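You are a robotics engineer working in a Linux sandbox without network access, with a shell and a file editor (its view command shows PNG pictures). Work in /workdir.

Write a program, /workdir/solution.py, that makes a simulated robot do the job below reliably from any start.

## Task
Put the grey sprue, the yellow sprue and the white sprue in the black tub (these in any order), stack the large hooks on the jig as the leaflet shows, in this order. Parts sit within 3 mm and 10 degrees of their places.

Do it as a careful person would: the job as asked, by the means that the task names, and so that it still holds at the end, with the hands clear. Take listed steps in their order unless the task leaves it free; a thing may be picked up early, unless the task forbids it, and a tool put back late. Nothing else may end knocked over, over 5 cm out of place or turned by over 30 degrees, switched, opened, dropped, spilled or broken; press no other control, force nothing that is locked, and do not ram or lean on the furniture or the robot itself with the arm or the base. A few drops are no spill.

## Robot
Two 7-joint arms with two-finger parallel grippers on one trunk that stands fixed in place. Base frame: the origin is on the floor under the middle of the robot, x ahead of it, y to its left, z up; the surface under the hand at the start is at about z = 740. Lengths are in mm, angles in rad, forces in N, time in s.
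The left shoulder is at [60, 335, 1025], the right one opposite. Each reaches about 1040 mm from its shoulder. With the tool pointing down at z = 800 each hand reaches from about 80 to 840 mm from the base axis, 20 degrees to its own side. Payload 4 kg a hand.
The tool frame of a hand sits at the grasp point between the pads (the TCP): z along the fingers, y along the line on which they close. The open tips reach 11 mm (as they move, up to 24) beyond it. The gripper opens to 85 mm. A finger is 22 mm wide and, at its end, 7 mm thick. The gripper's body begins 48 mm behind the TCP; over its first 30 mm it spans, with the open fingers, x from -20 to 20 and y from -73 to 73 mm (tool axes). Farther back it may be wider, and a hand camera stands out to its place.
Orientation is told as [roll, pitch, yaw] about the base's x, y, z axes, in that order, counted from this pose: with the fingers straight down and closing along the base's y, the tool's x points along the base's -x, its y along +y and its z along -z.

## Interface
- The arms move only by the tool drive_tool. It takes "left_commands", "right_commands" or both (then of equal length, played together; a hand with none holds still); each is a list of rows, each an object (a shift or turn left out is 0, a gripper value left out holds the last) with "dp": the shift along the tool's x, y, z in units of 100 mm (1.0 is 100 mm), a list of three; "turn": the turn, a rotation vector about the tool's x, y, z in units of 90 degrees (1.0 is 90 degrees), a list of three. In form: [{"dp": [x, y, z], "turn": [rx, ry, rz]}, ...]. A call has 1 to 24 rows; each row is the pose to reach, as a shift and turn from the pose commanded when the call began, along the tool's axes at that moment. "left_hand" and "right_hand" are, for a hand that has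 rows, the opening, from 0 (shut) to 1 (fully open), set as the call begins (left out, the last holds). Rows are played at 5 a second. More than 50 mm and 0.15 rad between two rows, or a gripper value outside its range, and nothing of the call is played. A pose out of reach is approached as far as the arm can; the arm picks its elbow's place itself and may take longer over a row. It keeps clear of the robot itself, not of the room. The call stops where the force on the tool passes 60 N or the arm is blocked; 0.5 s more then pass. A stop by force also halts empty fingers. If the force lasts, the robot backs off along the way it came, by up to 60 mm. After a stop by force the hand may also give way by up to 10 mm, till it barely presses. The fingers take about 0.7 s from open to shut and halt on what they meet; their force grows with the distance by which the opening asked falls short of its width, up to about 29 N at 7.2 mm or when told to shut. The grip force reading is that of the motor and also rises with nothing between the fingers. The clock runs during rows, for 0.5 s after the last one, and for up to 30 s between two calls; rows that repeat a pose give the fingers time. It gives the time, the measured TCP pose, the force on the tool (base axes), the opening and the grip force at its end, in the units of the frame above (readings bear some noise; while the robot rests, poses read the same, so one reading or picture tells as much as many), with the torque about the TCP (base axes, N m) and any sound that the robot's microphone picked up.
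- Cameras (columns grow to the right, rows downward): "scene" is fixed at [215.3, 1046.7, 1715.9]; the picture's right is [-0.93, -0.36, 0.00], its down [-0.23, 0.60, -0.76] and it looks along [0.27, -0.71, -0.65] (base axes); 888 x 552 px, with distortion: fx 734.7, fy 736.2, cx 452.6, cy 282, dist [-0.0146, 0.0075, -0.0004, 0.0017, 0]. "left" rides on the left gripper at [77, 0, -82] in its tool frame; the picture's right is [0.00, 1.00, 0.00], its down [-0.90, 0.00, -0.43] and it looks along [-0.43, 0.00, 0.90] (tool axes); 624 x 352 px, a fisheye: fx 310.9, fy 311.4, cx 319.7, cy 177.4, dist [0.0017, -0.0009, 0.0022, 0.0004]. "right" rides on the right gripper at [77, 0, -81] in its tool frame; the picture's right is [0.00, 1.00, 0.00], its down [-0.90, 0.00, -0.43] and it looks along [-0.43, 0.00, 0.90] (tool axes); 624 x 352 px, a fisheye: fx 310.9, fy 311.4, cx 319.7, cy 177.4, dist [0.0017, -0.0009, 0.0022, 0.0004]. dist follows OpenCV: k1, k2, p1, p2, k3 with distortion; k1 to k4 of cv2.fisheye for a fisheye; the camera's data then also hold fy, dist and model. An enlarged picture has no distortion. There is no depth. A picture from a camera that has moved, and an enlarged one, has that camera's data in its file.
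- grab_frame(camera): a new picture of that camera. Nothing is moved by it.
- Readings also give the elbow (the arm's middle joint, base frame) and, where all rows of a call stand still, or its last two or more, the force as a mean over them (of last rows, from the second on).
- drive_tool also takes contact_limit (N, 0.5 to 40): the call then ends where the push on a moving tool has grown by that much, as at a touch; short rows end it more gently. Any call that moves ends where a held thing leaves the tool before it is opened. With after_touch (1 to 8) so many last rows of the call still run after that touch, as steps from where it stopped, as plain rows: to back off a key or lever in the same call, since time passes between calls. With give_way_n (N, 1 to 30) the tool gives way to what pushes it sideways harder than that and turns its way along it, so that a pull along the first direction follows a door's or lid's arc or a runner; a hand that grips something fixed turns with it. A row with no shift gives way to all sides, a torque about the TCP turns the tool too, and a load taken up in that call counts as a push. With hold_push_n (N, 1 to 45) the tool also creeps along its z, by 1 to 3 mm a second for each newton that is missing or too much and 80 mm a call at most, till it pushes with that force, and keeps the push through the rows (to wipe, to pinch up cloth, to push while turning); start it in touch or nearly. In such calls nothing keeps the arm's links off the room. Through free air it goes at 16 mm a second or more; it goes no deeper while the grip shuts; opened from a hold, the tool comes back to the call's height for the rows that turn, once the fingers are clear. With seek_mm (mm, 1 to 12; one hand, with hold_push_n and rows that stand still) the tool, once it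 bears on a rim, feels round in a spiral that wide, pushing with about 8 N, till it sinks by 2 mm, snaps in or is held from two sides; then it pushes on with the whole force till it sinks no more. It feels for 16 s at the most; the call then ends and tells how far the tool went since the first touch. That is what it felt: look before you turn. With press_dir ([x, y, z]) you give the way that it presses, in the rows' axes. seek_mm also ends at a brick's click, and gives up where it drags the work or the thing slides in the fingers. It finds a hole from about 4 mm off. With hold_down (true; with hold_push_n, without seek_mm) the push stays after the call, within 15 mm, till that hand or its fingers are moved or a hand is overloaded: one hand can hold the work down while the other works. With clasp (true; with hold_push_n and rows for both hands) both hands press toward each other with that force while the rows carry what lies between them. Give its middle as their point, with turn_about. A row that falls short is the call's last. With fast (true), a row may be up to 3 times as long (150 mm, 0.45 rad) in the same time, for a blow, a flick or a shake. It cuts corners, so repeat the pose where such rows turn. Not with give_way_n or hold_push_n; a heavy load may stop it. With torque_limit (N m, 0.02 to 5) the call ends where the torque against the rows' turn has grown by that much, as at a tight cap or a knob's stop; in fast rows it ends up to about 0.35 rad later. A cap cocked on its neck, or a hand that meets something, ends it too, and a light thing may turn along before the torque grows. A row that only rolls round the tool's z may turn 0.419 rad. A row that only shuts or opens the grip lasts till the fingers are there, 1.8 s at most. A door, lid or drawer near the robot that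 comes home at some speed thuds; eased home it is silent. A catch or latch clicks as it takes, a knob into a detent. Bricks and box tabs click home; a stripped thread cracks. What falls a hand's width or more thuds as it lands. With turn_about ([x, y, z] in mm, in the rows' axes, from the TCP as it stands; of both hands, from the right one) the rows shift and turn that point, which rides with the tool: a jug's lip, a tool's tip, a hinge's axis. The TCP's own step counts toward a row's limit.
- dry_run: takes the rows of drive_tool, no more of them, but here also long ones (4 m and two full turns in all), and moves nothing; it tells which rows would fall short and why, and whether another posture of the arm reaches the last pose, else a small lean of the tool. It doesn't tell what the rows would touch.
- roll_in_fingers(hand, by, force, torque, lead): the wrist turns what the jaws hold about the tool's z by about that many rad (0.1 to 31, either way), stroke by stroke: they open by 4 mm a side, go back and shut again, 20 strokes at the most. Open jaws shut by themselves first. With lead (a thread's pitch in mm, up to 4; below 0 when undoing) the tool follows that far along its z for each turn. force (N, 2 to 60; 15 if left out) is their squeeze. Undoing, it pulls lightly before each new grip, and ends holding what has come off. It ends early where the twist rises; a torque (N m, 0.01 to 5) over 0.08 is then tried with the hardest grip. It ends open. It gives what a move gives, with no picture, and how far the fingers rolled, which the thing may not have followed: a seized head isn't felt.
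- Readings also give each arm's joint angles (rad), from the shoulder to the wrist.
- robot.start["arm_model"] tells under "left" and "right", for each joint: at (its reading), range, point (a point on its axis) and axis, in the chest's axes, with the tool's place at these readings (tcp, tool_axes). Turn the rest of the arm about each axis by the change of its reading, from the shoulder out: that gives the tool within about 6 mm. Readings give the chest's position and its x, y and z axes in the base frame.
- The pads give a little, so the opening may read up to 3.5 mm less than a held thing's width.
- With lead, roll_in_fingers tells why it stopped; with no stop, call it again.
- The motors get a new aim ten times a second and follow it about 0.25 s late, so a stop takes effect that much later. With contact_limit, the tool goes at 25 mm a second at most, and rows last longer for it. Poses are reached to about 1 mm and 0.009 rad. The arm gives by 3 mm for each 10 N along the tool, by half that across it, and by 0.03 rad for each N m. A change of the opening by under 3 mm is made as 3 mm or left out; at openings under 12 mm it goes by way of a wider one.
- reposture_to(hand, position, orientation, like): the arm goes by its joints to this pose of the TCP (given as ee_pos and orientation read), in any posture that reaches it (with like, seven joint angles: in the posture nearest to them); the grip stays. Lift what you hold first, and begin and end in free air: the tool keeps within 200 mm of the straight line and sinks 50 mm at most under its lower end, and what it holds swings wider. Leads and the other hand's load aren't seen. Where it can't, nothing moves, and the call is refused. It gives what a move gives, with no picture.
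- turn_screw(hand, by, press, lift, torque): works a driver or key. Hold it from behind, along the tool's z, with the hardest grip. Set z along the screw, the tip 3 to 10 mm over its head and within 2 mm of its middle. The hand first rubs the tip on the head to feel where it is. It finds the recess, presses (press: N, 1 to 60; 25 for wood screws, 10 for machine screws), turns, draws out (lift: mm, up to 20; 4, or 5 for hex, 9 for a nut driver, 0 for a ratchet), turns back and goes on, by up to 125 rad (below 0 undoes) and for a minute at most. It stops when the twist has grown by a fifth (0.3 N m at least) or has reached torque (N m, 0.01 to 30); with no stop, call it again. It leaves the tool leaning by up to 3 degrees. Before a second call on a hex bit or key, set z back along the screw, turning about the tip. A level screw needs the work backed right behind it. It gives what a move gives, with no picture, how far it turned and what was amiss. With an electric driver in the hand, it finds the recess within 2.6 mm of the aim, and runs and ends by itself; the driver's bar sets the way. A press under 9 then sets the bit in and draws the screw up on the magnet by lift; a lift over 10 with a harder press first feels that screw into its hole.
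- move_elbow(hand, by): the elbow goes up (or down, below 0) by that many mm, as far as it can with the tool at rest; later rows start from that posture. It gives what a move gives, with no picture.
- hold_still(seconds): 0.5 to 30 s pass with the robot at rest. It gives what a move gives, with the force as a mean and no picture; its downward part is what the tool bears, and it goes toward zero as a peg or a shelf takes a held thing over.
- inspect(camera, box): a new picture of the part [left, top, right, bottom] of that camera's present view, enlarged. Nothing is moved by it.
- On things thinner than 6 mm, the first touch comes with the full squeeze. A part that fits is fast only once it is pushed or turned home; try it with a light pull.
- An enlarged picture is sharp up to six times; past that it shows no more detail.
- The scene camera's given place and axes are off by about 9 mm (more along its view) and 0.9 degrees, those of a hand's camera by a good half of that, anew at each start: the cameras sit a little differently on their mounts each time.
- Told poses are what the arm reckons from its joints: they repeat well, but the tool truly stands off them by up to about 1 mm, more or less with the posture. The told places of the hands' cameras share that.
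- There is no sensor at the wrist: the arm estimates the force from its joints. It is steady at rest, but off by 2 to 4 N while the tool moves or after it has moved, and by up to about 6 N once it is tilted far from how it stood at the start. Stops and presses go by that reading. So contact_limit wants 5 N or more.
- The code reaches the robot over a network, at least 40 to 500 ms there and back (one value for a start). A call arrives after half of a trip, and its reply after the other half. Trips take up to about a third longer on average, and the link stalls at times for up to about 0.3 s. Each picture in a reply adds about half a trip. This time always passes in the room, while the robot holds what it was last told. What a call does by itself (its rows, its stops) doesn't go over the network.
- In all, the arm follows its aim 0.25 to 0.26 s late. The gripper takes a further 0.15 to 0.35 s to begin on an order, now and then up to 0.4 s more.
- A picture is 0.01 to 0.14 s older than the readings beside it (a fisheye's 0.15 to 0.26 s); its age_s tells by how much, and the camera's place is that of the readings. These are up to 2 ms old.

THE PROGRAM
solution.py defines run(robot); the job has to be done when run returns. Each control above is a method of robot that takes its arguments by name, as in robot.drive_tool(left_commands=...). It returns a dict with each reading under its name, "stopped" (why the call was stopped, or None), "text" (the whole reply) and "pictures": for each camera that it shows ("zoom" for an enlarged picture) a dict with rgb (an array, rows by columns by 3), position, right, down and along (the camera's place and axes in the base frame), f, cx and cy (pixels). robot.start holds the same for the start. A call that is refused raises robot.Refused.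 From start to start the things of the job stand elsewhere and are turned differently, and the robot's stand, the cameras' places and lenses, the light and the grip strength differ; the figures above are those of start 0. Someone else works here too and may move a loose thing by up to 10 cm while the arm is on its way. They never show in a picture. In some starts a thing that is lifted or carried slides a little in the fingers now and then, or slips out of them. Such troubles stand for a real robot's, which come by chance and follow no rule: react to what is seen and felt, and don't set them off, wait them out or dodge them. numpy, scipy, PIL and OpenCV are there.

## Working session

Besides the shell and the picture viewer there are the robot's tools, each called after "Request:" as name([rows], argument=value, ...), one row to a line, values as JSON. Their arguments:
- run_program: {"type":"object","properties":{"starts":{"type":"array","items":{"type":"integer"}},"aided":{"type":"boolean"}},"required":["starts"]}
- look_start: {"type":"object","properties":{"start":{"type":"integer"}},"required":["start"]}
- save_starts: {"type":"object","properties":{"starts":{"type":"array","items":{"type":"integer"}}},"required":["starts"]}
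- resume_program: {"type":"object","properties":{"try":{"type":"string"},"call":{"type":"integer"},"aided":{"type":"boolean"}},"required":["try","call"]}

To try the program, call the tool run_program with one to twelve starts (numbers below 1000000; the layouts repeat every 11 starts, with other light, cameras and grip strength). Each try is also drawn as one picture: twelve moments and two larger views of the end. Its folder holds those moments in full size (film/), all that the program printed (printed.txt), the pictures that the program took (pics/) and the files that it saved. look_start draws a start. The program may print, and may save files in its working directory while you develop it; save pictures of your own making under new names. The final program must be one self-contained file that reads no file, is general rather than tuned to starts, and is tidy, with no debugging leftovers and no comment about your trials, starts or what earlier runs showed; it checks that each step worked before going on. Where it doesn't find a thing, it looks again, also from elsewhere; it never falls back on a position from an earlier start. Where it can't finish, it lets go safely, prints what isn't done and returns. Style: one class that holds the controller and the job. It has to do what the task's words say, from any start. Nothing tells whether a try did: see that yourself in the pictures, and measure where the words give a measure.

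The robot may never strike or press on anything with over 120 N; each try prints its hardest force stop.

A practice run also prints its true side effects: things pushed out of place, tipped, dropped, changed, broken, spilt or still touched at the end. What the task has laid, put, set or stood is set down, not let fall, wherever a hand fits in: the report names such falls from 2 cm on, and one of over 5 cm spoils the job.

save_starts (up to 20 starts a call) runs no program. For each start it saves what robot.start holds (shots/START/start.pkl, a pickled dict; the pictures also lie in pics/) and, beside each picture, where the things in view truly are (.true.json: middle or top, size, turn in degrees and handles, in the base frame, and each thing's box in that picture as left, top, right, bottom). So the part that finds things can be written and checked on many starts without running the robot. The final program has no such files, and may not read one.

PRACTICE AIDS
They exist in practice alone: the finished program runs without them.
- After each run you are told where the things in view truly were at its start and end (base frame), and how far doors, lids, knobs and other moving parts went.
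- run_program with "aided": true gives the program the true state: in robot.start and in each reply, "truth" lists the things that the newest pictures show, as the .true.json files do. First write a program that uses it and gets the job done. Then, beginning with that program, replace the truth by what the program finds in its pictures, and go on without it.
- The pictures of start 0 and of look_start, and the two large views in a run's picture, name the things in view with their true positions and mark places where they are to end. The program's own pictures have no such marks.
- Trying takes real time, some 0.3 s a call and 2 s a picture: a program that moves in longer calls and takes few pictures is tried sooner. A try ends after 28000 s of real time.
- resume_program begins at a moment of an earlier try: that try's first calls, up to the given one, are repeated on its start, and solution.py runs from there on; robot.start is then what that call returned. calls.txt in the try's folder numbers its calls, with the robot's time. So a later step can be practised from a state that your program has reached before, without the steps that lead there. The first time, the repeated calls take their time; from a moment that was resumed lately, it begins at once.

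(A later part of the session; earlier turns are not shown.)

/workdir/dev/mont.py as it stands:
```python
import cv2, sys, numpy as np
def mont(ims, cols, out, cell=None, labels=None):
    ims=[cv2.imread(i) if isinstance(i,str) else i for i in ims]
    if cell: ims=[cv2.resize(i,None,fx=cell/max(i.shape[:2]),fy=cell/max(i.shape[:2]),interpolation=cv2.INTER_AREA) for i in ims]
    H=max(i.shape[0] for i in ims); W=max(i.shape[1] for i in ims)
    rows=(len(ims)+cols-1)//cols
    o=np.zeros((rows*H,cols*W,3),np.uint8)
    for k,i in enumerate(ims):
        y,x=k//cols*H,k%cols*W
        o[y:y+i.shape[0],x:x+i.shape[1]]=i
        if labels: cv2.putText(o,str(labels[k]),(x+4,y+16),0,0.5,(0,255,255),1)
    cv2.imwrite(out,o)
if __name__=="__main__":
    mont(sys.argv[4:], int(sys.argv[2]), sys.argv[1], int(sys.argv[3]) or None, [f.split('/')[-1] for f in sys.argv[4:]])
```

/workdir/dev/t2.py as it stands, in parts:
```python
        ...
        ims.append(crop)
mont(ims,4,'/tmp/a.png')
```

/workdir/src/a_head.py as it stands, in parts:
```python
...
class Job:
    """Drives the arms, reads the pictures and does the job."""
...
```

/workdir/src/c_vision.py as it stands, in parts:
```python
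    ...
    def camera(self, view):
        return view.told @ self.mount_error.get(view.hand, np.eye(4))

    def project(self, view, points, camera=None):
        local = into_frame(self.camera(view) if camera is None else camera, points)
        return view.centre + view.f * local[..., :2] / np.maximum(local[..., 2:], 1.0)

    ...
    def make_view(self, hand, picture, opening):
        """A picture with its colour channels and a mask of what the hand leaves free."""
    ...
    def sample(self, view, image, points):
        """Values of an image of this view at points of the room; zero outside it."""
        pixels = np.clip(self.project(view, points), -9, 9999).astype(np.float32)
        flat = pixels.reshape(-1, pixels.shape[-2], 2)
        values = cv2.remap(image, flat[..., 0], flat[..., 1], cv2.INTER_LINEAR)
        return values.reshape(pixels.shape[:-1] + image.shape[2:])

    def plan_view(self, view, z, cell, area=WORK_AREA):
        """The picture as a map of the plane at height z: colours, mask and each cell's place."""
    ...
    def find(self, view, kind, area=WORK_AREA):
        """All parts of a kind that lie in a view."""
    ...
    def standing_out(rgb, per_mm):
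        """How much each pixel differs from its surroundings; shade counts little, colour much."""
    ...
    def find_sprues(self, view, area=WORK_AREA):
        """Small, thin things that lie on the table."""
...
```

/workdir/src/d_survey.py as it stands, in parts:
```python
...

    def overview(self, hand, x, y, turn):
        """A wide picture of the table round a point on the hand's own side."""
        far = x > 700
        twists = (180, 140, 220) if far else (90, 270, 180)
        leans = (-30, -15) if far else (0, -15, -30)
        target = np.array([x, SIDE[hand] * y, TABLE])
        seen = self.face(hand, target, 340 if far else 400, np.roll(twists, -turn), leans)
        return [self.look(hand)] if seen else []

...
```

Request:
run_program(starts=[1,2,3,4,5,6,7,8,9,10], aided=true)

```text
start 1: the program ran to its end; ended at 178 s after 69 calls; force stops 0; side effects: none; picture: runs/009_start1/film.png
truly, at the start (base frame, mm): grey sprue middle [415.0, 98.0, 751.0], turned 39.0 degrees; black tub top [774.0, -239.0, 744.0], turned -92.0 degrees; yellow sprue middle [537.0, -7.0, 751.0], turned -112.0 degrees; white sprue middle [713.0, 354.0, 751.0], turned 3.0 degrees; counting jig middle [673.0, 6.0, 762.0], turned 124.0 degrees; large hook middle [509.0, 342.0, 753.0], turned -103.0 degrees; large hook middle [503.0, 256.0, 753.0], turned -165.0 degrees; large hook middle [498.0, 184.0, 753.0], turned 104.0 degrees; large hook middle [600.0, 180.0, 753.0], turned -89.0 degrees; large hook middle [583.0, 270.0, 753.0], turned 91.0 degrees; large hook middle [444.0, -120.0, 753.0], turned -43.0 degrees; large hook middle [403.0, -191.0, 753.0], turned -35.0 degrees; large hook middle [362.0, -265.0, 753.0], turned -52.0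 degrees; large hook middle [502.0, -168.0, 753.0], turned 129.0 degrees; large hook middle [476.0, -232.0, 753.0], turned -22.0 degrees; cooling board middle [547.0, 266.0, 746.0], turned -89.0 degrees
truly, at the end (base frame, mm): grey sprue middle [415.0, 98.0, 751.0], turned 39.0 degrees; black tub top [774.0, -239.0, 744.0], turned -92.0 degrees; yellow sprue middle [537.0, -7.0, 751.0], turned -112.0 degrees; white sprue middle [713.0, 354.0, 751.0], turned 3.0 degrees; counting jig middle [673.0, 6.0, 762.0], turned 124.0 degrees; large hook middle [509.0, 342.0, 753.0], turned -103.0 degrees; large hook middle [503.0, 256.0, 753.0], turned -165.0 degrees; large hook middle [498.0, 184.0, 753.0], turned 104.0 degrees; large hook middle [600.0, 180.0, 753.0], turned -89.0 degrees; large hook middle [583.0, 270.0, 753.0], turned 91.0 degrees; large hook middle [444.0, -120.0, 753.0], turned -43.0 degrees; large hook middle [403.0, -191.0, 753.0], turned -35.0 degrees; large hook middle [362.0, -265.0, 753.0], turned -52.0 degrees; large hook middle [502.0, -168.0, 753.0], turned 129.0 degrees; large hook middle [476.0, -232.0, 753.0], turned -22.0 degrees; tub middle [774.0, -239.0, 760.0], turned -92.0 degrees
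[20 t45] calibrated right [-2.68  0.22 -3.49 -1.24 -0.62  0.25] 5 13 0.34 [753.8 753.8 753.7 753.3] 0.15
[32 t72] calibrated left [ 0.62 -0.76  5.22  0.91  0.76  0.04] 5 15 0.34 [753.7 753.7 753.7 754. ] 0.22
[41 t95] {'jig': 1, 'tub': 1, 'board': 2, 'hook': 11, 'sprue': 4}
cpu 13 calls 69 time 176.9

start 2: the program ran to its end; ended at 161 s after 69 calls; force stops 0; side effects: none; picture: runs/009_start2/film.png
truly, at the start (base frame, mm): grey sprue middle [707.0, 97.0, 751.0], turned 63.0 degrees; black tub top [797.0, -91.0, 744.0], turned -91.0 degrees; yellow sprue middle [448.0, 159.0, 751.0], turned 72.0 degrees; white sprue middle [707.0, 285.0, 751.0], turned -91.0 degrees; counting jig middle [605.0, 165.0, 762.0], turned -90.0 degrees; large hook middle [486.0, 540.0, 753.0], turned -97.0 degrees; large hook middle [488.0, 453.0, 753.0], turned -159.0 degrees; large hook middle [490.0, 381.0, 753.0], turned 110.0 degrees; large hook middle [592.0, 387.0, 753.0], turned -83.0 degrees; large hook middle [566.0, 475.0, 753.0], turned 97.0 degrees; large hook middle [518.0, -48.0, 753.0], turned -9.0 degrees; large hook middle [523.0, -130.0, 753.0], turned -1.0 degrees; large hook middle [530.0, -214.0, 753.0], turned -18.0 degrees; large hook middle [592.0, -55.0, 753.0], turned 162.0 degrees; large hook middle [607.0, -123.0, 753.0], turned 12.0 degrees; cooling board middle [561.0, -135.0, 746.0], turned -86.0 degrees
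truly, at the end (base frame, mm): grey sprue middle [707.0, 97.0, 751.0], turned 63.0 degrees; black tub top [797.0, -91.0, 744.0], turned -91.0 degrees; yellow sprue middle [448.0, 159.0, 751.0], turned 72.0 degrees; white sprue middle [707.0, 285.0, 751.0], turned -91.0 degrees; counting jig middle [605.0, 165.0, 762.0], turned -90.0 degrees; large hook middle [486.0, 540.0, 753.0], turned -97.0 degrees; large hook middle [488.0, 453.0, 753.0], turned -159.0 degrees; large hook middle [490.0, 381.0, 753.0], turned 110.0 degrees; large hook middle [592.0, 387.0, 753.0], turned -83.0 degrees; large hook middle [566.0, 475.0, 753.0], turned 97.0 degrees; large hook middle [518.0, -48.0, 753.0], turned -9.0 degrees; large hook middle [523.0, -130.0, 753.0], turned -1.0 degrees; large hook middle [530.0, -214.0, 753.0], turned -18.0 degrees; large hook middle [592.0, -55.0, 753.0], turned 162.0 degrees; large hook middle [607.0, -123.0, 753.0], turned 12.0 degrees; tub middle [797.0, -91.0, 760.0], turned -91.0 degrees
[20 t41] calibrated right [ 4.08 -2.35 -4.69 -0.14  0.37 -0.14] 5 8 0.31 [753.6 753.7] 0.12
[32 t66] calibrated left [  5.88  -2.35 -14.57   0.86   0.51   0.09] 5 12 0.44 [753.8 753.7 753.4] 0.2
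[41 t87] {'jig': 1, 'tub': 1, 'board': 2, 'hook': 11, 'sprue': 4}
[58] text: right hand out of reach, approached as far as the arm can: row 6 (row 6: joint 4 at its end (1 is at the shoulder); short by 2.0 mm and 0.105 rad)
[59] text: right hand out of reach, approached as far as the arm can: row 1 (row 1: joint 4 at its end (1 is at the shoulder); short by 2.0 mm and 0.105 rad)
cpu 13 calls 69 time 160.2

start 3: the program ran to its end; ended at 151 s after 69 calls; force stops 0; side effects: none; picture: runs/009_start3/film.png
truly, at the start (base frame, mm): grey sprue middle [504.0, 203.0, 751.0], turned 43.0 degrees; black tub top [769.0, -216.0, 744.0], turned -87.0 degrees; yellow sprue middle [445.0, 1.0, 751.0], turned 147.0 degrees; white sprue middle [828.0, 208.0, 751.0], turned -69.0 degrees; counting jig middle [746.0, 67.0, 762.0], turned 23.0 degrees; large hook middle [604.0, 414.0, 753.0], turned -96.0 degrees; large hook middle [607.0, 328.0, 753.0], turned -158.0 degrees; large hook middle [611.0, 256.0, 753.0], turned 111.0 degrees; large hook middle [713.0, 263.0, 753.0], turned -82.0 degrees; large hook middle [685.0, 351.0, 753.0], turned 98.0 degrees; large hook middle [534.0, -149.0, 753.0], turned -2.0 degrees; large hook middle [549.0, -230.0, 753.0], turned 6.0 degrees; large hook middle [567.0, -313.0, 753.0], turned -11.0 degrees; large hook middle [609.0, -147.0, 753.0], turned 170.0 degrees; large hook middle [631.0, -213.0, 753.0], turned 19.0 degrees; cooling board middle [588.0, -230.0, 746.0], turned -79.0 degrees
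truly, at the end (base frame, mm): grey sprue middle [504.0, 203.0, 751.0], turned 43.0 degrees; black tub top [769.0, -216.0, 744.0], turned -87.0 degrees; yellow sprue middle [445.0, 1.0, 751.0], turned 147.0 degrees; white sprue middle [828.0, 208.0, 751.0], turned -69.0 degrees; counting jig middle [746.0, 67.0, 762.0], turned 23.0 degrees; large hook middle [604.0, 414.0, 753.0], turned -96.0 degrees; large hook middle [607.0, 328.0, 753.0], turned -158.0 degrees; large hook middle [611.0, 256.0, 753.0], turned 111.0 degrees; large hook middle [713.0, 263.0, 753.0], turned -82.0 degrees; large hook middle [685.0, 351.0, 753.0], turned 98.0 degrees; large hook middle [534.0, -149.0, 753.0], turned -2.0 degrees; large hook middle [549.0, -230.0, 753.0], turned 6.0 degrees; large hook middle [567.0, -313.0, 753.0], turned -11.0 degrees; large hook middle [609.0, -147.0, 753.0], turned 170.0 degrees; large hook middle [631.0, -213.0, 753.0], turned 19.0 degrees; tub middle [769.0, -216.0, 760.0], turned -87.0 degrees
[20 t38] calibrated right [ 6.05 -3.23 13.73 -0.18 -0.16 -0.55] 5 16 0.41 [753.9 753.7 753.7 753.7 753.7] 0.4
[32 t62] calibrated left [ 3.73 -3.28  1.86 -0.58 -0.2   0.41] 5 11 0.37 [753.3 753.2 753.5] 0.43
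[41 t80] {'jig': 1, 'tub': 1, 'board': 2, 'hook': 11, 'sprue': 4}
cpu 14 calls 69 time 150.3

start 4: the program ran to its end; ended at 151 s after 69 calls; force stops 0; side effects: none; picture: runs/009_start4/film.png
truly, at the start (base frame, mm): grey sprue middle [546.0, 138.0, 751.0], turned -29.0 degrees; black tub top [837.0, -50.0, 744.0], turned -124.0 degrees; yellow sprue middle [493.0, 30.0, 751.0], turned -126.0 degrees; white sprue middle [706.0, 370.0, 751.0], turned -158.0 degrees; counting jig middle [651.0, 105.0, 762.0], turned 104.0 degrees; large hook middle [487.0, 456.0, 753.0], turned -121.0 degrees; large hook middle [454.0, 377.0, 753.0], turned 177.0 degrees; large hook middle [426.0, 309.0, 753.0], turned 86.0 degrees; large hook middle [522.0, 273.0, 753.0], turned -107.0 degrees; large hook middle [534.0, 365.0, 753.0], turned 73.0 degrees; large hook middle [515.0, -59.0, 753.0], turned -14.0 degrees; large hook middle [513.0, -141.0, 753.0], turned -7.0 degrees; large hook middle [512.0, -226.0, 753.0], turned -23.0 degrees; large hook middle [589.0, -73.0, 753.0], turned 157.0 degrees; large hook middle [597.0, -143.0, 753.0], turned 6.0 degrees; cooling board middle [499.0, 372.0, 746.0], turned -107.0 degrees
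truly, at the end (base frame, mm): grey sprue middle [546.0, 138.0, 751.0], turned -29.0 degrees; black tub top [837.0, -50.0, 744.0], turned -124.0 degrees; yellow sprue middle [493.0, 30.0, 751.0], turned -126.0 degrees; white sprue middle [706.0, 370.0, 751.0], turned -158.0 degrees; counting jig middle [651.0, 105.0, 762.0], turned 104.0 degrees; large hook middle [487.0, 456.0, 753.0], turned -121.0 degrees; large hook middle [454.0, 377.0, 753.0], turned 177.0 degrees; large hook middle [426.0, 309.0, 753.0], turned 86.0 degrees; large hook middle [522.0, 273.0, 753.0], turned -107.0 degrees; large hook middle [534.0, 365.0, 753.0], turned 73.0 degrees; large hook middle [515.0, -59.0, 753.0], turned -14.0 degrees; large hook middle [513.0, -141.0, 753.0], turned -7.0 degrees; large hook middle [512.0, -226.0, 753.0], turned -23.0 degrees; large hook middle [589.0, -73.0, 753.0], turned 157.0 degrees; large hook middle [597.0, -143.0, 753.0], turned 6.0 degrees; tub middle [837.0, -50.0, 760.0], turned -124.0 degrees
[20 t38] calibrated right [-4.39 -5.78 -0.83  1.15  0.68 -0.72] 5 8 0.44 [753.7 753.7] 0.24
[32 t61] calibrated left [ 1.11 -0.83 -3.95  0.19  0.36  0.22] 5 10 0.3 [753.8 753.7 753.4] 0.2
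[41 t79] {'jig': 1, 'tub': 1, 'board': 2, 'hook': 11, 'sprue': 4}
cpu 12 calls 69 time 151.0

start 5: the program ran to its end; ended at 151 s after 69 calls; force stops 0; side effects: none; picture: runs/009_start5/film.png
truly, at the start (base frame, mm): grey sprue middle [731.0, 114.0, 751.0], turned -140.0 degrees; black tub top [798.0, -142.0, 744.0], turned -99.0 degrees; yellow sprue middle [449.0, -118.0, 751.0], turned 153.0 degrees; white sprue middle [687.0, 249.0, 751.0], turned 60.0 degrees; counting jig middle [514.0, 179.0, 762.0], turned 170.0 degrees; large hook middle [500.0, 470.0, 753.0], turned -95.0 degrees; large hook middle [504.0, 384.0, 753.0], turned -157.0 degrees; large hook middle [509.0, 312.0, 753.0], turned 112.0 degrees; large hook middle [611.0, 321.0, 753.0], turned -81.0 degrees; large hook middle [581.0, 409.0, 753.0], turned 99.0 degrees; large hook middle [542.0, -29.0, 753.0], turned -14.0 degrees; large hook middle [540.0, -111.0, 753.0], turned -6.0 degrees; large hook middle [541.0, -196.0, 753.0], turned -23.0 degrees; large hook middle [615.0, -42.0, 753.0], turned 158.0 degrees; large hook middle [624.0, -111.0, 753.0], turned 7.0 degrees; cooling board middle [547.0, 400.0, 746.0], turned -81.0 degrees
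truly, at the end (base frame, mm): grey sprue middle [731.0, 114.0, 751.0], turned -140.0 degrees; black tub top [798.0, -142.0, 744.0], turned -99.0 degrees; yellow sprue middle [449.0, -118.0, 751.0], turned 153.0 degrees; white sprue middle [687.0, 249.0, 751.0], turned 60.0 degrees; counting jig middle [514.0, 179.0, 762.0], turned 170.0 degrees; large hook middle [500.0, 470.0, 753.0], turned -95.0 degrees; large hook middle [504.0, 384.0, 753.0], turned -157.0 degrees; large hook middle [509.0, 312.0, 753.0], turned 112.0 degrees; large hook middle [611.0, 321.0, 753.0], turned -81.0 degrees; large hook middle [581.0, 409.0, 753.0], turned 99.0 degrees; large hook middle [542.0, -29.0, 753.0], turned -14.0 degrees; large hook middle [540.0, -111.0, 753.0], turned -6.0 degrees; large hook middle [541.0, -196.0, 753.0], turned -23.0 degrees; large hook middle [615.0, -42.0, 753.0], turned 158.0 degrees; large hook middle [624.0, -111.0, 753.0], turned 7.0 degrees; tub middle [798.0, -142.0, 760.0], turned -99.0 degrees
[20 t38] calibrated right [ 2.03 -6.59 -4.06 -0.82 -0.05 -0.34] 5 8 0.4 [753.7 753.6] 0.22
[32 t60] calibrated left [ -1.24  -1.58 -16.91  -0.18  -0.39  -0.54] 5 11 0.45 [753.4 753.3 753.2] 0.24
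[41 t79] {'jig': 1, 'tub': 1, 'board': 2, 'hook': 11, 'sprue': 5}
cpu 13 calls 69 time 150.6

start 6: the program ran to its end; ended at 122 s after 59 calls; force stops 0; side effects: none; picture: runs/009_start6/film.png
truly, at the start (base frame, mm): grey sprue middle [596.0, 79.0, 751.0], turned -148.0 degrees; black tub top [747.0, -209.0, 744.0], turned -91.0 degrees; yellow sprue middle [583.0, 142.0, 751.0], turned -126.0 degrees; white sprue middle [694.0, 90.0, 751.0], turned -4.0 degrees; counting jig middle [401.0, 188.0, 762.0], turned -92.0 degrees; large hook middle [581.0, 443.0, 753.0], turned -119.0 degrees; large hook middle [551.0, 363.0, 753.0], turned 179.0 degrees; large hook middle [526.0, 294.0, 753.0], turned 88.0 degrees; large hook middle [623.0, 262.0, 753.0], turned -105.0 degrees; large hook middle [631.0, 354.0, 753.0], turned 75.0 degrees; large hook middle [535.0, -9.0, 753.0], turned -20.0 degrees; large hook middle [524.0, -91.0, 753.0], turned -12.0 degrees; large hook middle [516.0, -175.0, 753.0], turned -29.0 degrees; large hook middle [607.0, -31.0, 753.0], turned 152.0 degrees; large hook middle [608.0, -100.0, 753.0], turned 1.0 degrees; cooling board middle [596.0, 359.0, 746.0], turned -105.0 degrees
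truly, at the end (base frame, mm): grey sprue middle [596.0, 79.0, 751.0], turned -148.0 degrees; black tub top [747.0, -209.0, 744.0], turned -91.0 degrees; yellow sprue middle [583.0, 142.0, 751.0], turned -126.0 degrees; white sprue middle [694.0, 90.0, 751.0], turned -4.0 degrees; counting jig middle [401.0, 188.0, 762.0], turned -92.0 degrees; large hook middle [581.0, 443.0, 753.0], turned -119.0 degrees; large hook middle [551.0, 363.0, 753.0], turned 179.0 degrees; large hook middle [526.0, 294.0, 753.0], turned 88.0 degrees; large hook middle [623.0, 262.0, 753.0], turned -105.0 degrees; large hook middle [631.0, 354.0, 753.0], turned 75.0 degrees; large hook middle [535.0, -9.0, 753.0], turned -20.0 degrees; large hook middle [524.0, -91.0, 753.0], turned -12.0 degrees; large hook middle [516.0, -175.0, 753.0], turned -29.0 degrees; large hook middle [607.0, -31.0, 753.0], turned 152.0 degrees; large hook middle [608.0, -100.0, 753.0], turned 1.0 degrees; tub middle [747.0, -209.0, 760.0], turned -91.0 degrees
[20 t36] calibrated right [-0.23 -4.28 -9.55  0.14 -0.43 -0.65] 5 8 0.4 [753.6 753.6] 0.13
[32 t58] calibrated left [ 3.44  2.02  6.2  -0.46  0.55 -0.12] 5 11 0.36 [754.1 753.9 753.8] 0.31
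[41 t76] {'jig': 1, 'tub': 1, 'board': 2, 'hook': 11, 'sprue': 2}
cpu 13 calls 59 time 122.2

start 7: the program ran to its end; ended at 161 s after 69 calls; force stops 0; side effects: none; picture: runs/009_start7/film.png
truly, at the start (base frame, mm): grey sprue middle [671.0, 362.0, 751.0], turned -69.0 degrees; black tub top [697.0, -136.0, 744.0], turned 117.0 degrees; yellow sprue middle [520.0, -62.0, 751.0], turned 41.0 degrees; white sprue middle [722.0, 31.0, 751.0], turned 20.0 degrees; counting jig middle [449.0, 66.0, 762.0], turned -173.0 degrees; large hook middle [463.0, 358.0, 753.0], turned -113.0 degrees; large hook middle [441.0, 275.0, 753.0], turned -175.0 degrees; large hook middle [424.0, 204.0, 753.0], turned 95.0 degrees; large hook middle [524.0, 183.0, 753.0], turned -99.0 degrees; large hook middle [522.0, 275.0, 753.0], turned 82.0 degrees; large hook middle [414.0, -187.0, 753.0], turned 2.0 degrees; large hook middle [434.0, -267.0, 753.0], turned 10.0 degrees; large hook middle [458.0, -348.0, 753.0], turned -7.0 degrees; large hook middle [488.0, -180.0, 753.0], turned 173.0 degrees; large hook middle [515.0, -245.0, 753.0], turned 23.0 degrees; cooling board middle [473.0, -264.0, 746.0], turned -75.0 degrees
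truly, at the end (base frame, mm): grey sprue middle [671.0, 362.0, 751.0], turned -69.0 degrees; black tub top [697.0, -136.0, 744.0], turned 117.0 degrees; yellow sprue middle [520.0, -62.0, 751.0], turned 41.0 degrees; white sprue middle [722.0, 31.0, 751.0], turned 20.0 degrees; counting jig middle [449.0, 66.0, 762.0], turned -173.0 degrees; large hook middle [463.0, 358.0, 753.0], turned -113.0 degrees; large hook middle [441.0, 275.0, 753.0], turned -175.0 degrees; large hook middle [424.0, 204.0, 753.0], turned 95.0 degrees; large hook middle [524.0, 183.0, 753.0], turned -99.0 degrees; large hook middle [522.0, 275.0, 753.0], turned 82.0 degrees; large hook middle [414.0, -187.0, 753.0], turned 2.0 degrees; large hook middle [434.0, -267.0, 753.0], turned 10.0 degrees; large hook middle [458.0, -348.0, 753.0], turned -7.0 degrees; large hook middle [488.0, -180.0, 753.0], turned 173.0 degrees; large hook middle [515.0, -245.0, 753.0], turned 23.0 degrees; tub middle [697.0, -136.0, 760.0], turned 117.0 degrees
[20 t41] calibrated right [-2.85 -0.48  3.5  -0.22  0.7   0.29] 5 12 0.35 [753.9 753.8 754.1] 0.36
[32 t66] calibrated left [-2.8  -5.25 -2.93 -0.12 -0.69 -0.77] 5 13 0.38 [753.6 753.5 753.5 753.7] 0.38
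[41 t86] {'jig': 1, 'tub': 1, 'board': 2, 'hook': 10, 'sprue': 4}
cpu 13 calls 69 time 160.8

start 8: the program ran to its end; ended at 130 s after 63 calls; force stops 0; side effects: none; picture: runs/009_start8/film.png
truly, at the start (base frame, mm): grey sprue middle [769.0, 384.0, 751.0], turned -125.0 degrees; black tub top [781.0, -158.0, 744.0], turned -102.0 degrees; yellow sprue middle [789.0, 288.0, 751.0], turned 101.0 degrees; white sprue middle [464.0, 438.0, 751.0], turned 119.0 degrees; counting jig middle [759.0, 113.0, 762.0], turned 94.0 degrees; large hook middle [588.0, 466.0, 753.0], turned -104.0 degrees; large hook middle [580.0, 381.0, 753.0], turned -166.0 degrees; large hook middle [574.0, 308.0, 753.0], turned 103.0 degrees; large hook middle [676.0, 302.0, 753.0], turned -90.0 degrees; large hook middle [660.0, 393.0, 753.0], turned 90.0 degrees; large hook middle [571.0, -26.0, 753.0], turned -13.0 degrees; large hook middle [569.0, -108.0, 753.0], turned -6.0 degrees; large hook middle [571.0, -193.0, 753.0], turned -22.0 degrees; large hook middle [644.0, -38.0, 753.0], turned 158.0 degrees; large hook middle [653.0, -107.0, 753.0], turned 7.0 degrees; cooling board middle [625.0, 389.0, 746.0], turned -90.0 degrees
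truly, at the end (base frame, mm): grey sprue middle [769.0, 384.0, 751.0], turned -125.0 degrees; black tub top [781.0, -158.0, 744.0], turned -102.0 degrees; yellow sprue middle [789.0, 288.0, 751.0], turned 101.0 degrees; white sprue middle [464.0, 438.0, 751.0], turned 119.0 degrees; counting jig middle [759.0, 113.0, 762.0], turned 94.0 degrees; large hook middle [588.0, 466.0, 753.0], turned -104.0 degrees; large hook middle [580.0, 381.0, 753.0], turned -166.0 degrees; large hook middle [574.0, 308.0, 753.0], turned 103.0 degrees; large hook middle [676.0, 302.0, 753.0], turned -90.0 degrees; large hook middle [660.0, 393.0, 753.0], turned 90.0 degrees; large hook middle [571.0, -26.0, 753.0], turned -13.0 degrees; large hook middle [569.0, -108.0, 753.0], turned -6.0 degrees; large hook middle [571.0, -193.0, 753.0], turned -22.0 degrees; large hook middle [644.0, -38.0, 753.0], turned 158.0 degrees; large hook middle [653.0, -107.0, 753.0], turned 7.0 degrees; tub middle [781.0, -158.0, 760.0], turned -102.0 degrees
[20 t36] calibrated right [-0.84  0.66 -2.21  0.53 -1.13 -0.43] 5 9 0.31 [753.6 753.5 753.4] 0.17
[32 t58] calibrated left [-5.14  0.75  9.18 -0.21 -0.08  0.4 ] 5 10 0.35 [754.  754.1 753.8] 0.18
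[41 t76] {'jig': 1, 'tub': 1, 'board': 2, 'hook': 12, 'sprue': 3}
cpu 13 calls 63 time 130.1

start 9: the program ran to its end; ended at 177 s after 71 calls; force stops 0; side effects: none; picture: runs/009_start9/film.png
truly, at the start (base frame, mm): grey sprue middle [756.0, 42.0, 751.0], turned -92.0 degrees; black tub top [794.0, -125.0, 744.0], turned -81.0 degrees; yellow sprue middle [505.0, 257.0, 751.0], turned -178.0 degrees; white sprue middle [500.0, 556.0, 751.0], turned 153.0 degrees; counting jig middle [549.0, 90.0, 762.0], turned 129.0 degrees; large hook middle [643.0, 483.0, 753.0], turned -100.0 degrees; large hook middle [640.0, 397.0, 753.0], turned -162.0 degrees; large hook middle [638.0, 325.0, 753.0], turned 107.0 degrees; large hook middle [741.0, 325.0, 753.0], turned -86.0 degrees; large hook middle [719.0, 415.0, 753.0], turned 94.0 degrees; large hook middle [552.0, -82.0, 753.0], turned -12.0 degrees; large hook middle [553.0, -165.0, 753.0], turned -4.0 degrees; large hook middle [556.0, -249.0, 753.0], turned -21.0 degrees; large hook middle [626.0, -93.0, 753.0], turned 160.0 degrees; large hook middle [637.0, -162.0, 753.0], turned 9.0 degrees; cooling board middle [684.0, 409.0, 746.0], turned -86.0 degrees
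truly, at the end (base frame, mm): grey sprue middle [756.0, 42.0, 751.0], turned -92.0 degrees; black tub top [794.0, -125.0, 744.0], turned -81.0 degrees; yellow sprue middle [505.0, 257.0, 751.0], turned -178.0 degrees; white sprue middle [500.0, 556.0, 751.0], turned 153.0 degrees; counting jig middle [549.0, 90.0, 762.0], turned 129.0 degrees; large hook middle [643.0, 483.0, 753.0], turned -100.0 degrees; large hook middle [640.0, 397.0, 753.0], turned -162.0 degrees; large hook middle [638.0, 325.0, 753.0], turned 107.0 degrees; large hook middle [741.0, 325.0, 753.0], turned -86.0 degrees; large hook middle [719.0, 415.0, 753.0], turned 94.0 degrees; large hook middle [552.0, -82.0, 753.0], turned -12.0 degrees; large hook middle [553.0, -165.0, 753.0], turned -4.0 degrees; large hook middle [556.0, -249.0, 753.0], turned -21.0 degrees; large hook middle [626.0, -93.0, 753.0], turned 160.0 degrees; large hook middle [637.0, -162.0, 753.0], turned 9.0 degrees; tub middle [794.0, -125.0, 760.0], turned -81.0 degrees
[20 t42] calibrated right [-7.62 -2.5   9.56 -0.42 -0.11 -0.43] 5 10 0.42 [753.6 753.6 753.8] 0.32
[32 t67] calibrated left [ 2.89 -0.12  5.84  0.21 -0.89 -0.17] 5 11 0.33 [753.7 754.  753.8] 0.26
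[41 t87] {'jig': 1, 'tub': 1, 'board': 2, 'hook': 12, 'sprue': 5}
[58] text: right hand out of reach, approached as far as the arm can: row 8 (row 8: joint 4 at its end (1 is at the shoulder); short by 2.0 mm and 0.105 rad)
cpu 13 calls 71 time 176.8

start 10: the program ran to its end; ended at 140 s after 63 calls; force stops 0; side effects: none; picture: runs/009_start10/film.png
truly, at the start (base frame, mm): grey sprue middle [428.0, -188.0, 751.0], turned 92.0 degrees; black tub top [885.0, -263.0, 744.0], turned -62.0 degrees; yellow sprue middle [419.0, -92.0, 751.0], turned -39.0 degrees; white sprue middle [544.0, 62.0, 751.0], turned 61.0 degrees; counting jig middle [691.0, -21.0, 762.0], turned -121.0 degrees; large hook middle [485.0, 310.0, 753.0], turned -95.0 degrees; large hook middle [491.0, 224.0, 753.0], turned -157.0 degrees; large hook middle [496.0, 152.0, 753.0], turned 113.0 degrees; large hook middle [598.0, 163.0, 753.0], turned -81.0 degrees; large hook middle [568.0, 250.0, 753.0], turned 100.0 degrees; large hook middle [583.0, -205.0, 753.0], turned -13.0 degrees; large hook middle [582.0, -288.0, 753.0], turned -5.0 degrees; large hook middle [584.0, -372.0, 753.0], turned -22.0 degrees; large hook middle [656.0, -218.0, 753.0], turned 159.0 degrees; large hook middle [666.0, -287.0, 753.0], turned 8.0 degrees; cooling board middle [534.0, 240.0, 746.0], turned -81.0 degrees
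truly, at the end (base frame, mm): grey sprue middle [428.0, -188.0, 751.0], turned 92.0 degrees; black tub top [885.0, -263.0, 744.0], turned -62.0 degrees; yellow sprue middle [419.0, -92.0, 751.0], turned -39.0 degrees; white sprue middle [544.0, 62.0, 751.0], turned 61.0 degrees; counting jig middle [691.0, -21.0, 762.0], turned -121.0 degrees; large hook middle [485.0, 310.0, 753.0], turned -95.0 degrees; large hook middle [491.0, 224.0, 753.0], turned -157.0 degrees; large hook middle [496.0, 152.0, 753.0], turned 113.0 degrees; large hook middle [598.0, 163.0, 753.0], turned -81.0 degrees; large hook middle [568.0, 250.0, 753.0], turned 100.0 degrees; large hook middle [583.0, -205.0, 753.0], turned -13.0 degrees; large hook middle [582.0, -288.0, 753.0], turned -5.0 degrees; large hook middle [584.0, -372.0, 753.0], turned -22.0 degrees; large hook middle [656.0, -218.0, 753.0], turned 159.0 degrees; large hook middle [666.0, -287.0, 753.0], turned 8.0 degrees; tub middle [885.0, -263.0, 760.0], turned -62.0 degrees
[20 t40] calibrated right [ 0.15 -4.99 -3.24  0.13 -0.42 -0.75] 5 16 0.35 [753.8 753.8 753.7 753.8] 0.34
[32 t65] calibrated left [ 2.86  2.73 -7.2  -0.39 -0.08 -0.91] 5 14 0.34 [753.5 753.4 753.4 753.4] 0.18
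[41 t84] {'jig': 1, 'tub': 1, 'board': 2, 'hook': 11, 'sprue': 3}
cpu 13 calls 63 time 139.7
```

```bash
cd /workdir; cat > dev/off.py <<'EOF'
import pickle, sys, types, time, json, numpy as np, cv2, glob
sys.path.insert(0,'/workdir/dev')
from mont import mont
np.set_printoptions(suppress=True, linewidth=200)
def load():
    src="".join(open(f).read() for f in sorted(glob.glob('/workdir/src/[a-z]_*.py')))
    m=types.ModuleType('sol'); exec(compile(src,'sol','exec'),m.__dict__); m.Job.note=lambda s,*a: None; return m
def job(m, s):
    r=types.SimpleNamespace(start=pickle.load(open(f'/workdir/shots/{s%11}/start.pkl','rb')))
    return m.Job(r)
def truth(s):
    L,T=pickle.load(open(f'/workdir/runs/007_start{s%11+11}/log.pkl','rb')); o=[]
    for t in T:
        if t not in o: o.append(t)
    return o
def run_of(m, folder):
    D=pickle.load(open(folder+'/log.pkl','rb'))
    j=m.Job(types.SimpleNamespace(start=D['start'])); j.mount_error=D['mount']
    files=sorted(glob.glob(folder+'/pics/*_zoom.png'))
    assert len(files)==len(D['log']),(len(files),len(D['log']))
    for l,f in zip(D['log'],files): l['file']=f
    return j,D['log']
def view(j,l):
    p=json.load(open(l['file'][:-3]+'json')); p['rgb']=cv2.imread(l['file'])[...,::-1]
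    v=j.make_view(l['hand'],p,l['opening']); v.call=l['call']; return v
def survey_runs(): return ['/workdir/runs/008_start0']+[f'/workdir/runs/009_start{s}' for s in range(1,11)]
def bgr(v): return np.ascontiguousarray(np.clip(v.rgb[...,::-1],0,255).astype(np.uint8))
def crop(j,v,p,half=45,size=200):
    c=j.project(v,np.array(p,float)); d=np.linalg.norm(j.camera(v)[:3,3]-p); h=max(8,int(half*v.f/d))
    im=cv2.getRectSubPix(bgr(v),(2*h,2*h),(float(c[0]),float(c[1]))); return cv2.resize(im,(size,size),interpolation=cv2.INTER_CUBIC)
EOF
cat > dev/t3.py <<'EOF'
from off import *
m=load(); ims=[];labs=[]
for s,folder in enumerate(survey_runs()):
    j,L=run_of(m,folder); T=truth(s)
    views=[view(j,l) for l in L if l['tag']=='overview']
    out=[]
    for kind in ('jig','tub','board','hook','sprue'):
        tr=[t for t in T if kind in t['name']]; hits=[[] for t in tr]; false=[]
        for v in views:
            for p in (j.find(v,kind) if kind!='sprue' else j.find_sprues(v)):
                d=[np.linalg.norm(p.frame[:2,3]-t.get('centre',t.get('top'))[:2]) for t in tr]; k=int(np.argmin(d))
                if d[k]<25 and p.frame[2,2]>0: hits[k].append((d[k],p))
                else:
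                    false.append((round(p.shown,2),round(getattr(p,'match',0),2)))
                    ims.append(crop(j,v,p.frame[:3,3],size=120)); labs.append(f'{s} {kind} {p.shown:.2f}')
        best=[max(h,key=lambda a:a[1].shown**4*a[1].sharpness) for h in hits if h]
        j.things[kind]=[b[1] for b in best]
        out.append(f"{kind} n{''.join(str(len(h)) for h in hits)} d{max([b[0] for b in best]+[0]):.1f} sh{min([b[1].shown for b in best]+[1]):.2f}"+(f" F{len(false)}:{max(false)[0]}" if false else ''))
    print(s,len(views),' | '.join(out))
mont(ims[:60],12,'/tmp/a.png',None,labs)
print(len(ims))
EOF
cd dev && python3 t3.py
```

```text
0 8 jig n4 d1.2 sh1.00 | tub n2 d1.0 sh0.85 | board n32 d2.1 sh0.92 F1:0.55 | hook n3354333255 d2.8 sh0.96 F1:0.68 | sprue n424 d4.8 sh1.00 F2:0.19
1 8 jig n4 d0.2 sh1.00 | tub n30 d0.4 sh0.85 | board n22 d1.5 sh0.97 | hook n1224332222 d1.7 sh0.92 F3:0.77 | sprue n323 d4.1 sh1.00 F1:0.56
2 8 jig n3 d0.7 sh1.00 | tub n30 d1.2 sh0.87 | board n31 d1.0 sh0.83 | hook n1112223235 d2.3 sh0.94 F3:0.62 | sprue n614 d6.1 sh1.00
3 8 jig n5 d0.2 sh1.00 | tub n2 d2.3 sh0.67 | board n23 d1.3 sh0.95 | hook n3344323355 d1.0 sh0.94 F1:0.61 | sprue n214 d4.4 sh1.00 F2:0.57
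4 8 jig n4 d0.9 sh1.00 | tub n3 d0.8 sh0.99 | board n32 d1.1 sh0.98 | hook n1112223235 d2.4 sh0.92 F2:0.63 | sprue n323 d4.7 sh1.00 F1:0.21
5 8 jig n2 d0.2 sh1.00 | tub n3 d2.8 sh0.81 | board n41 d1.1 sh1.00 | hook n1222233334 d1.1 sh0.94 F2:0.62 | sprue n634 d4.5 sh1.00 F2:0.4
6 8 jig n2 d0.5 sh0.99 | tub n30 d0.4 sh0.69 | board n32 d1.5 sh1.00 | hook n3324333233 d2.3 sh0.93 F2:0.69 | sprue n305 d3.8 sh1.00
7 8 jig n2 d2.2 sh0.95 | tub n40 d1.5 sh0.69 | board n22 d2.0 sh1.00 | hook n1222222122 d2.8 sh0.89 | sprue n315 d4.8 sh1.00 F1:0.43
8 8 jig n5 d1.0 sh1.00 | tub n4 d2.0 sh0.77 | board n35 d1.5 sh1.00 | hook n2333343244 d1.5 sh0.91 F2:0.64 | sprue n301 d4.3 sh1.00 F1:0.5
9 8 jig n3 d0.7 sh1.00 | tub n30 d2.8 sh0.80 | board n33 d2.0 sh0.96 | hook n2333332335 d1.3 sh0.94 F2:0.62 | sprue n502 d2.8 sh1.00 F2:0.65
10 8 jig n4 d0.7 sh1.00 | tub n3 d5.7 sh0.69 | board n23 d1.0 sh1.00 | hook n1234243343 d1.5 sh0.96 F2:0.69 | sprue n232 d5.3 sh1.00
33
```

View /tmp/a.png

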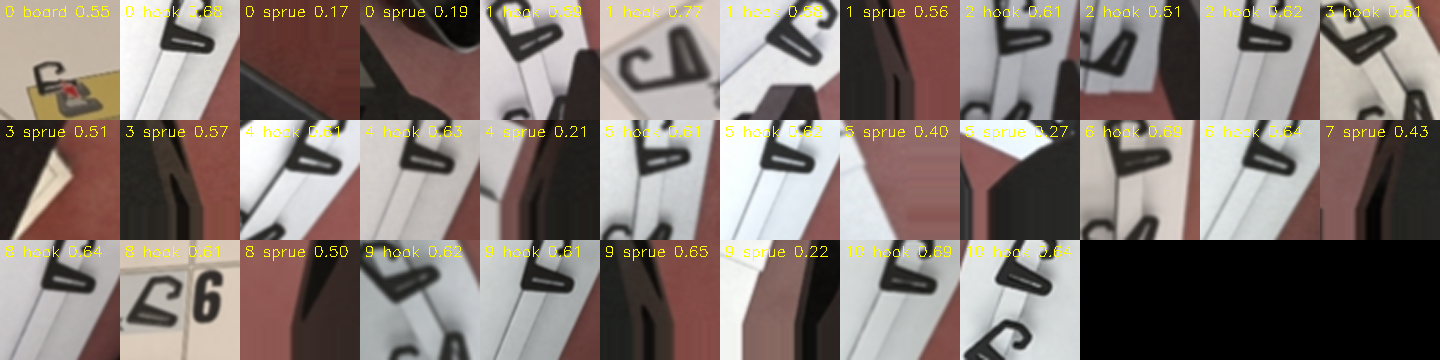

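```bash
cd /workdir/dev; cat > t4.py <<'EOF'
from off import *
m=load(); ims=[];labs=[]
for s in (6,8,9,2):
    folder=survey_runs()[s]
    j,L=run_of(m,folder); T=truth(s)
    views=[view(j,l) for l in L if l['tag']=='overview']
    t=[t for t in T if 'yellow' in t['name']][0]; p=np.array(t['centre']); n=0
    for v in views:
        if j.sample(v,v.free,p[None,None])[0,0] and n<2:
            n+=1
            rgb,seen,grid=j.plan_view(v,743,1.0,p[:2]+np.array([[-60],[60]]))
            c,_=j.standing_out(rgb,1.0)
            ims.append(cv2.resize(np.uint8(rgb[...,::-1]),(180,180))); ims.append(cv2.resize(np.uint8(np.dstack([c*80,c*80,c*80+(c>1)*100]).clip(0,255)),(180,180))); labs+=[s,'']
mont(ims,8,'/tmp/a.png',None,labs)
EOF
python3 t4.py
```

```text
(no output)
```

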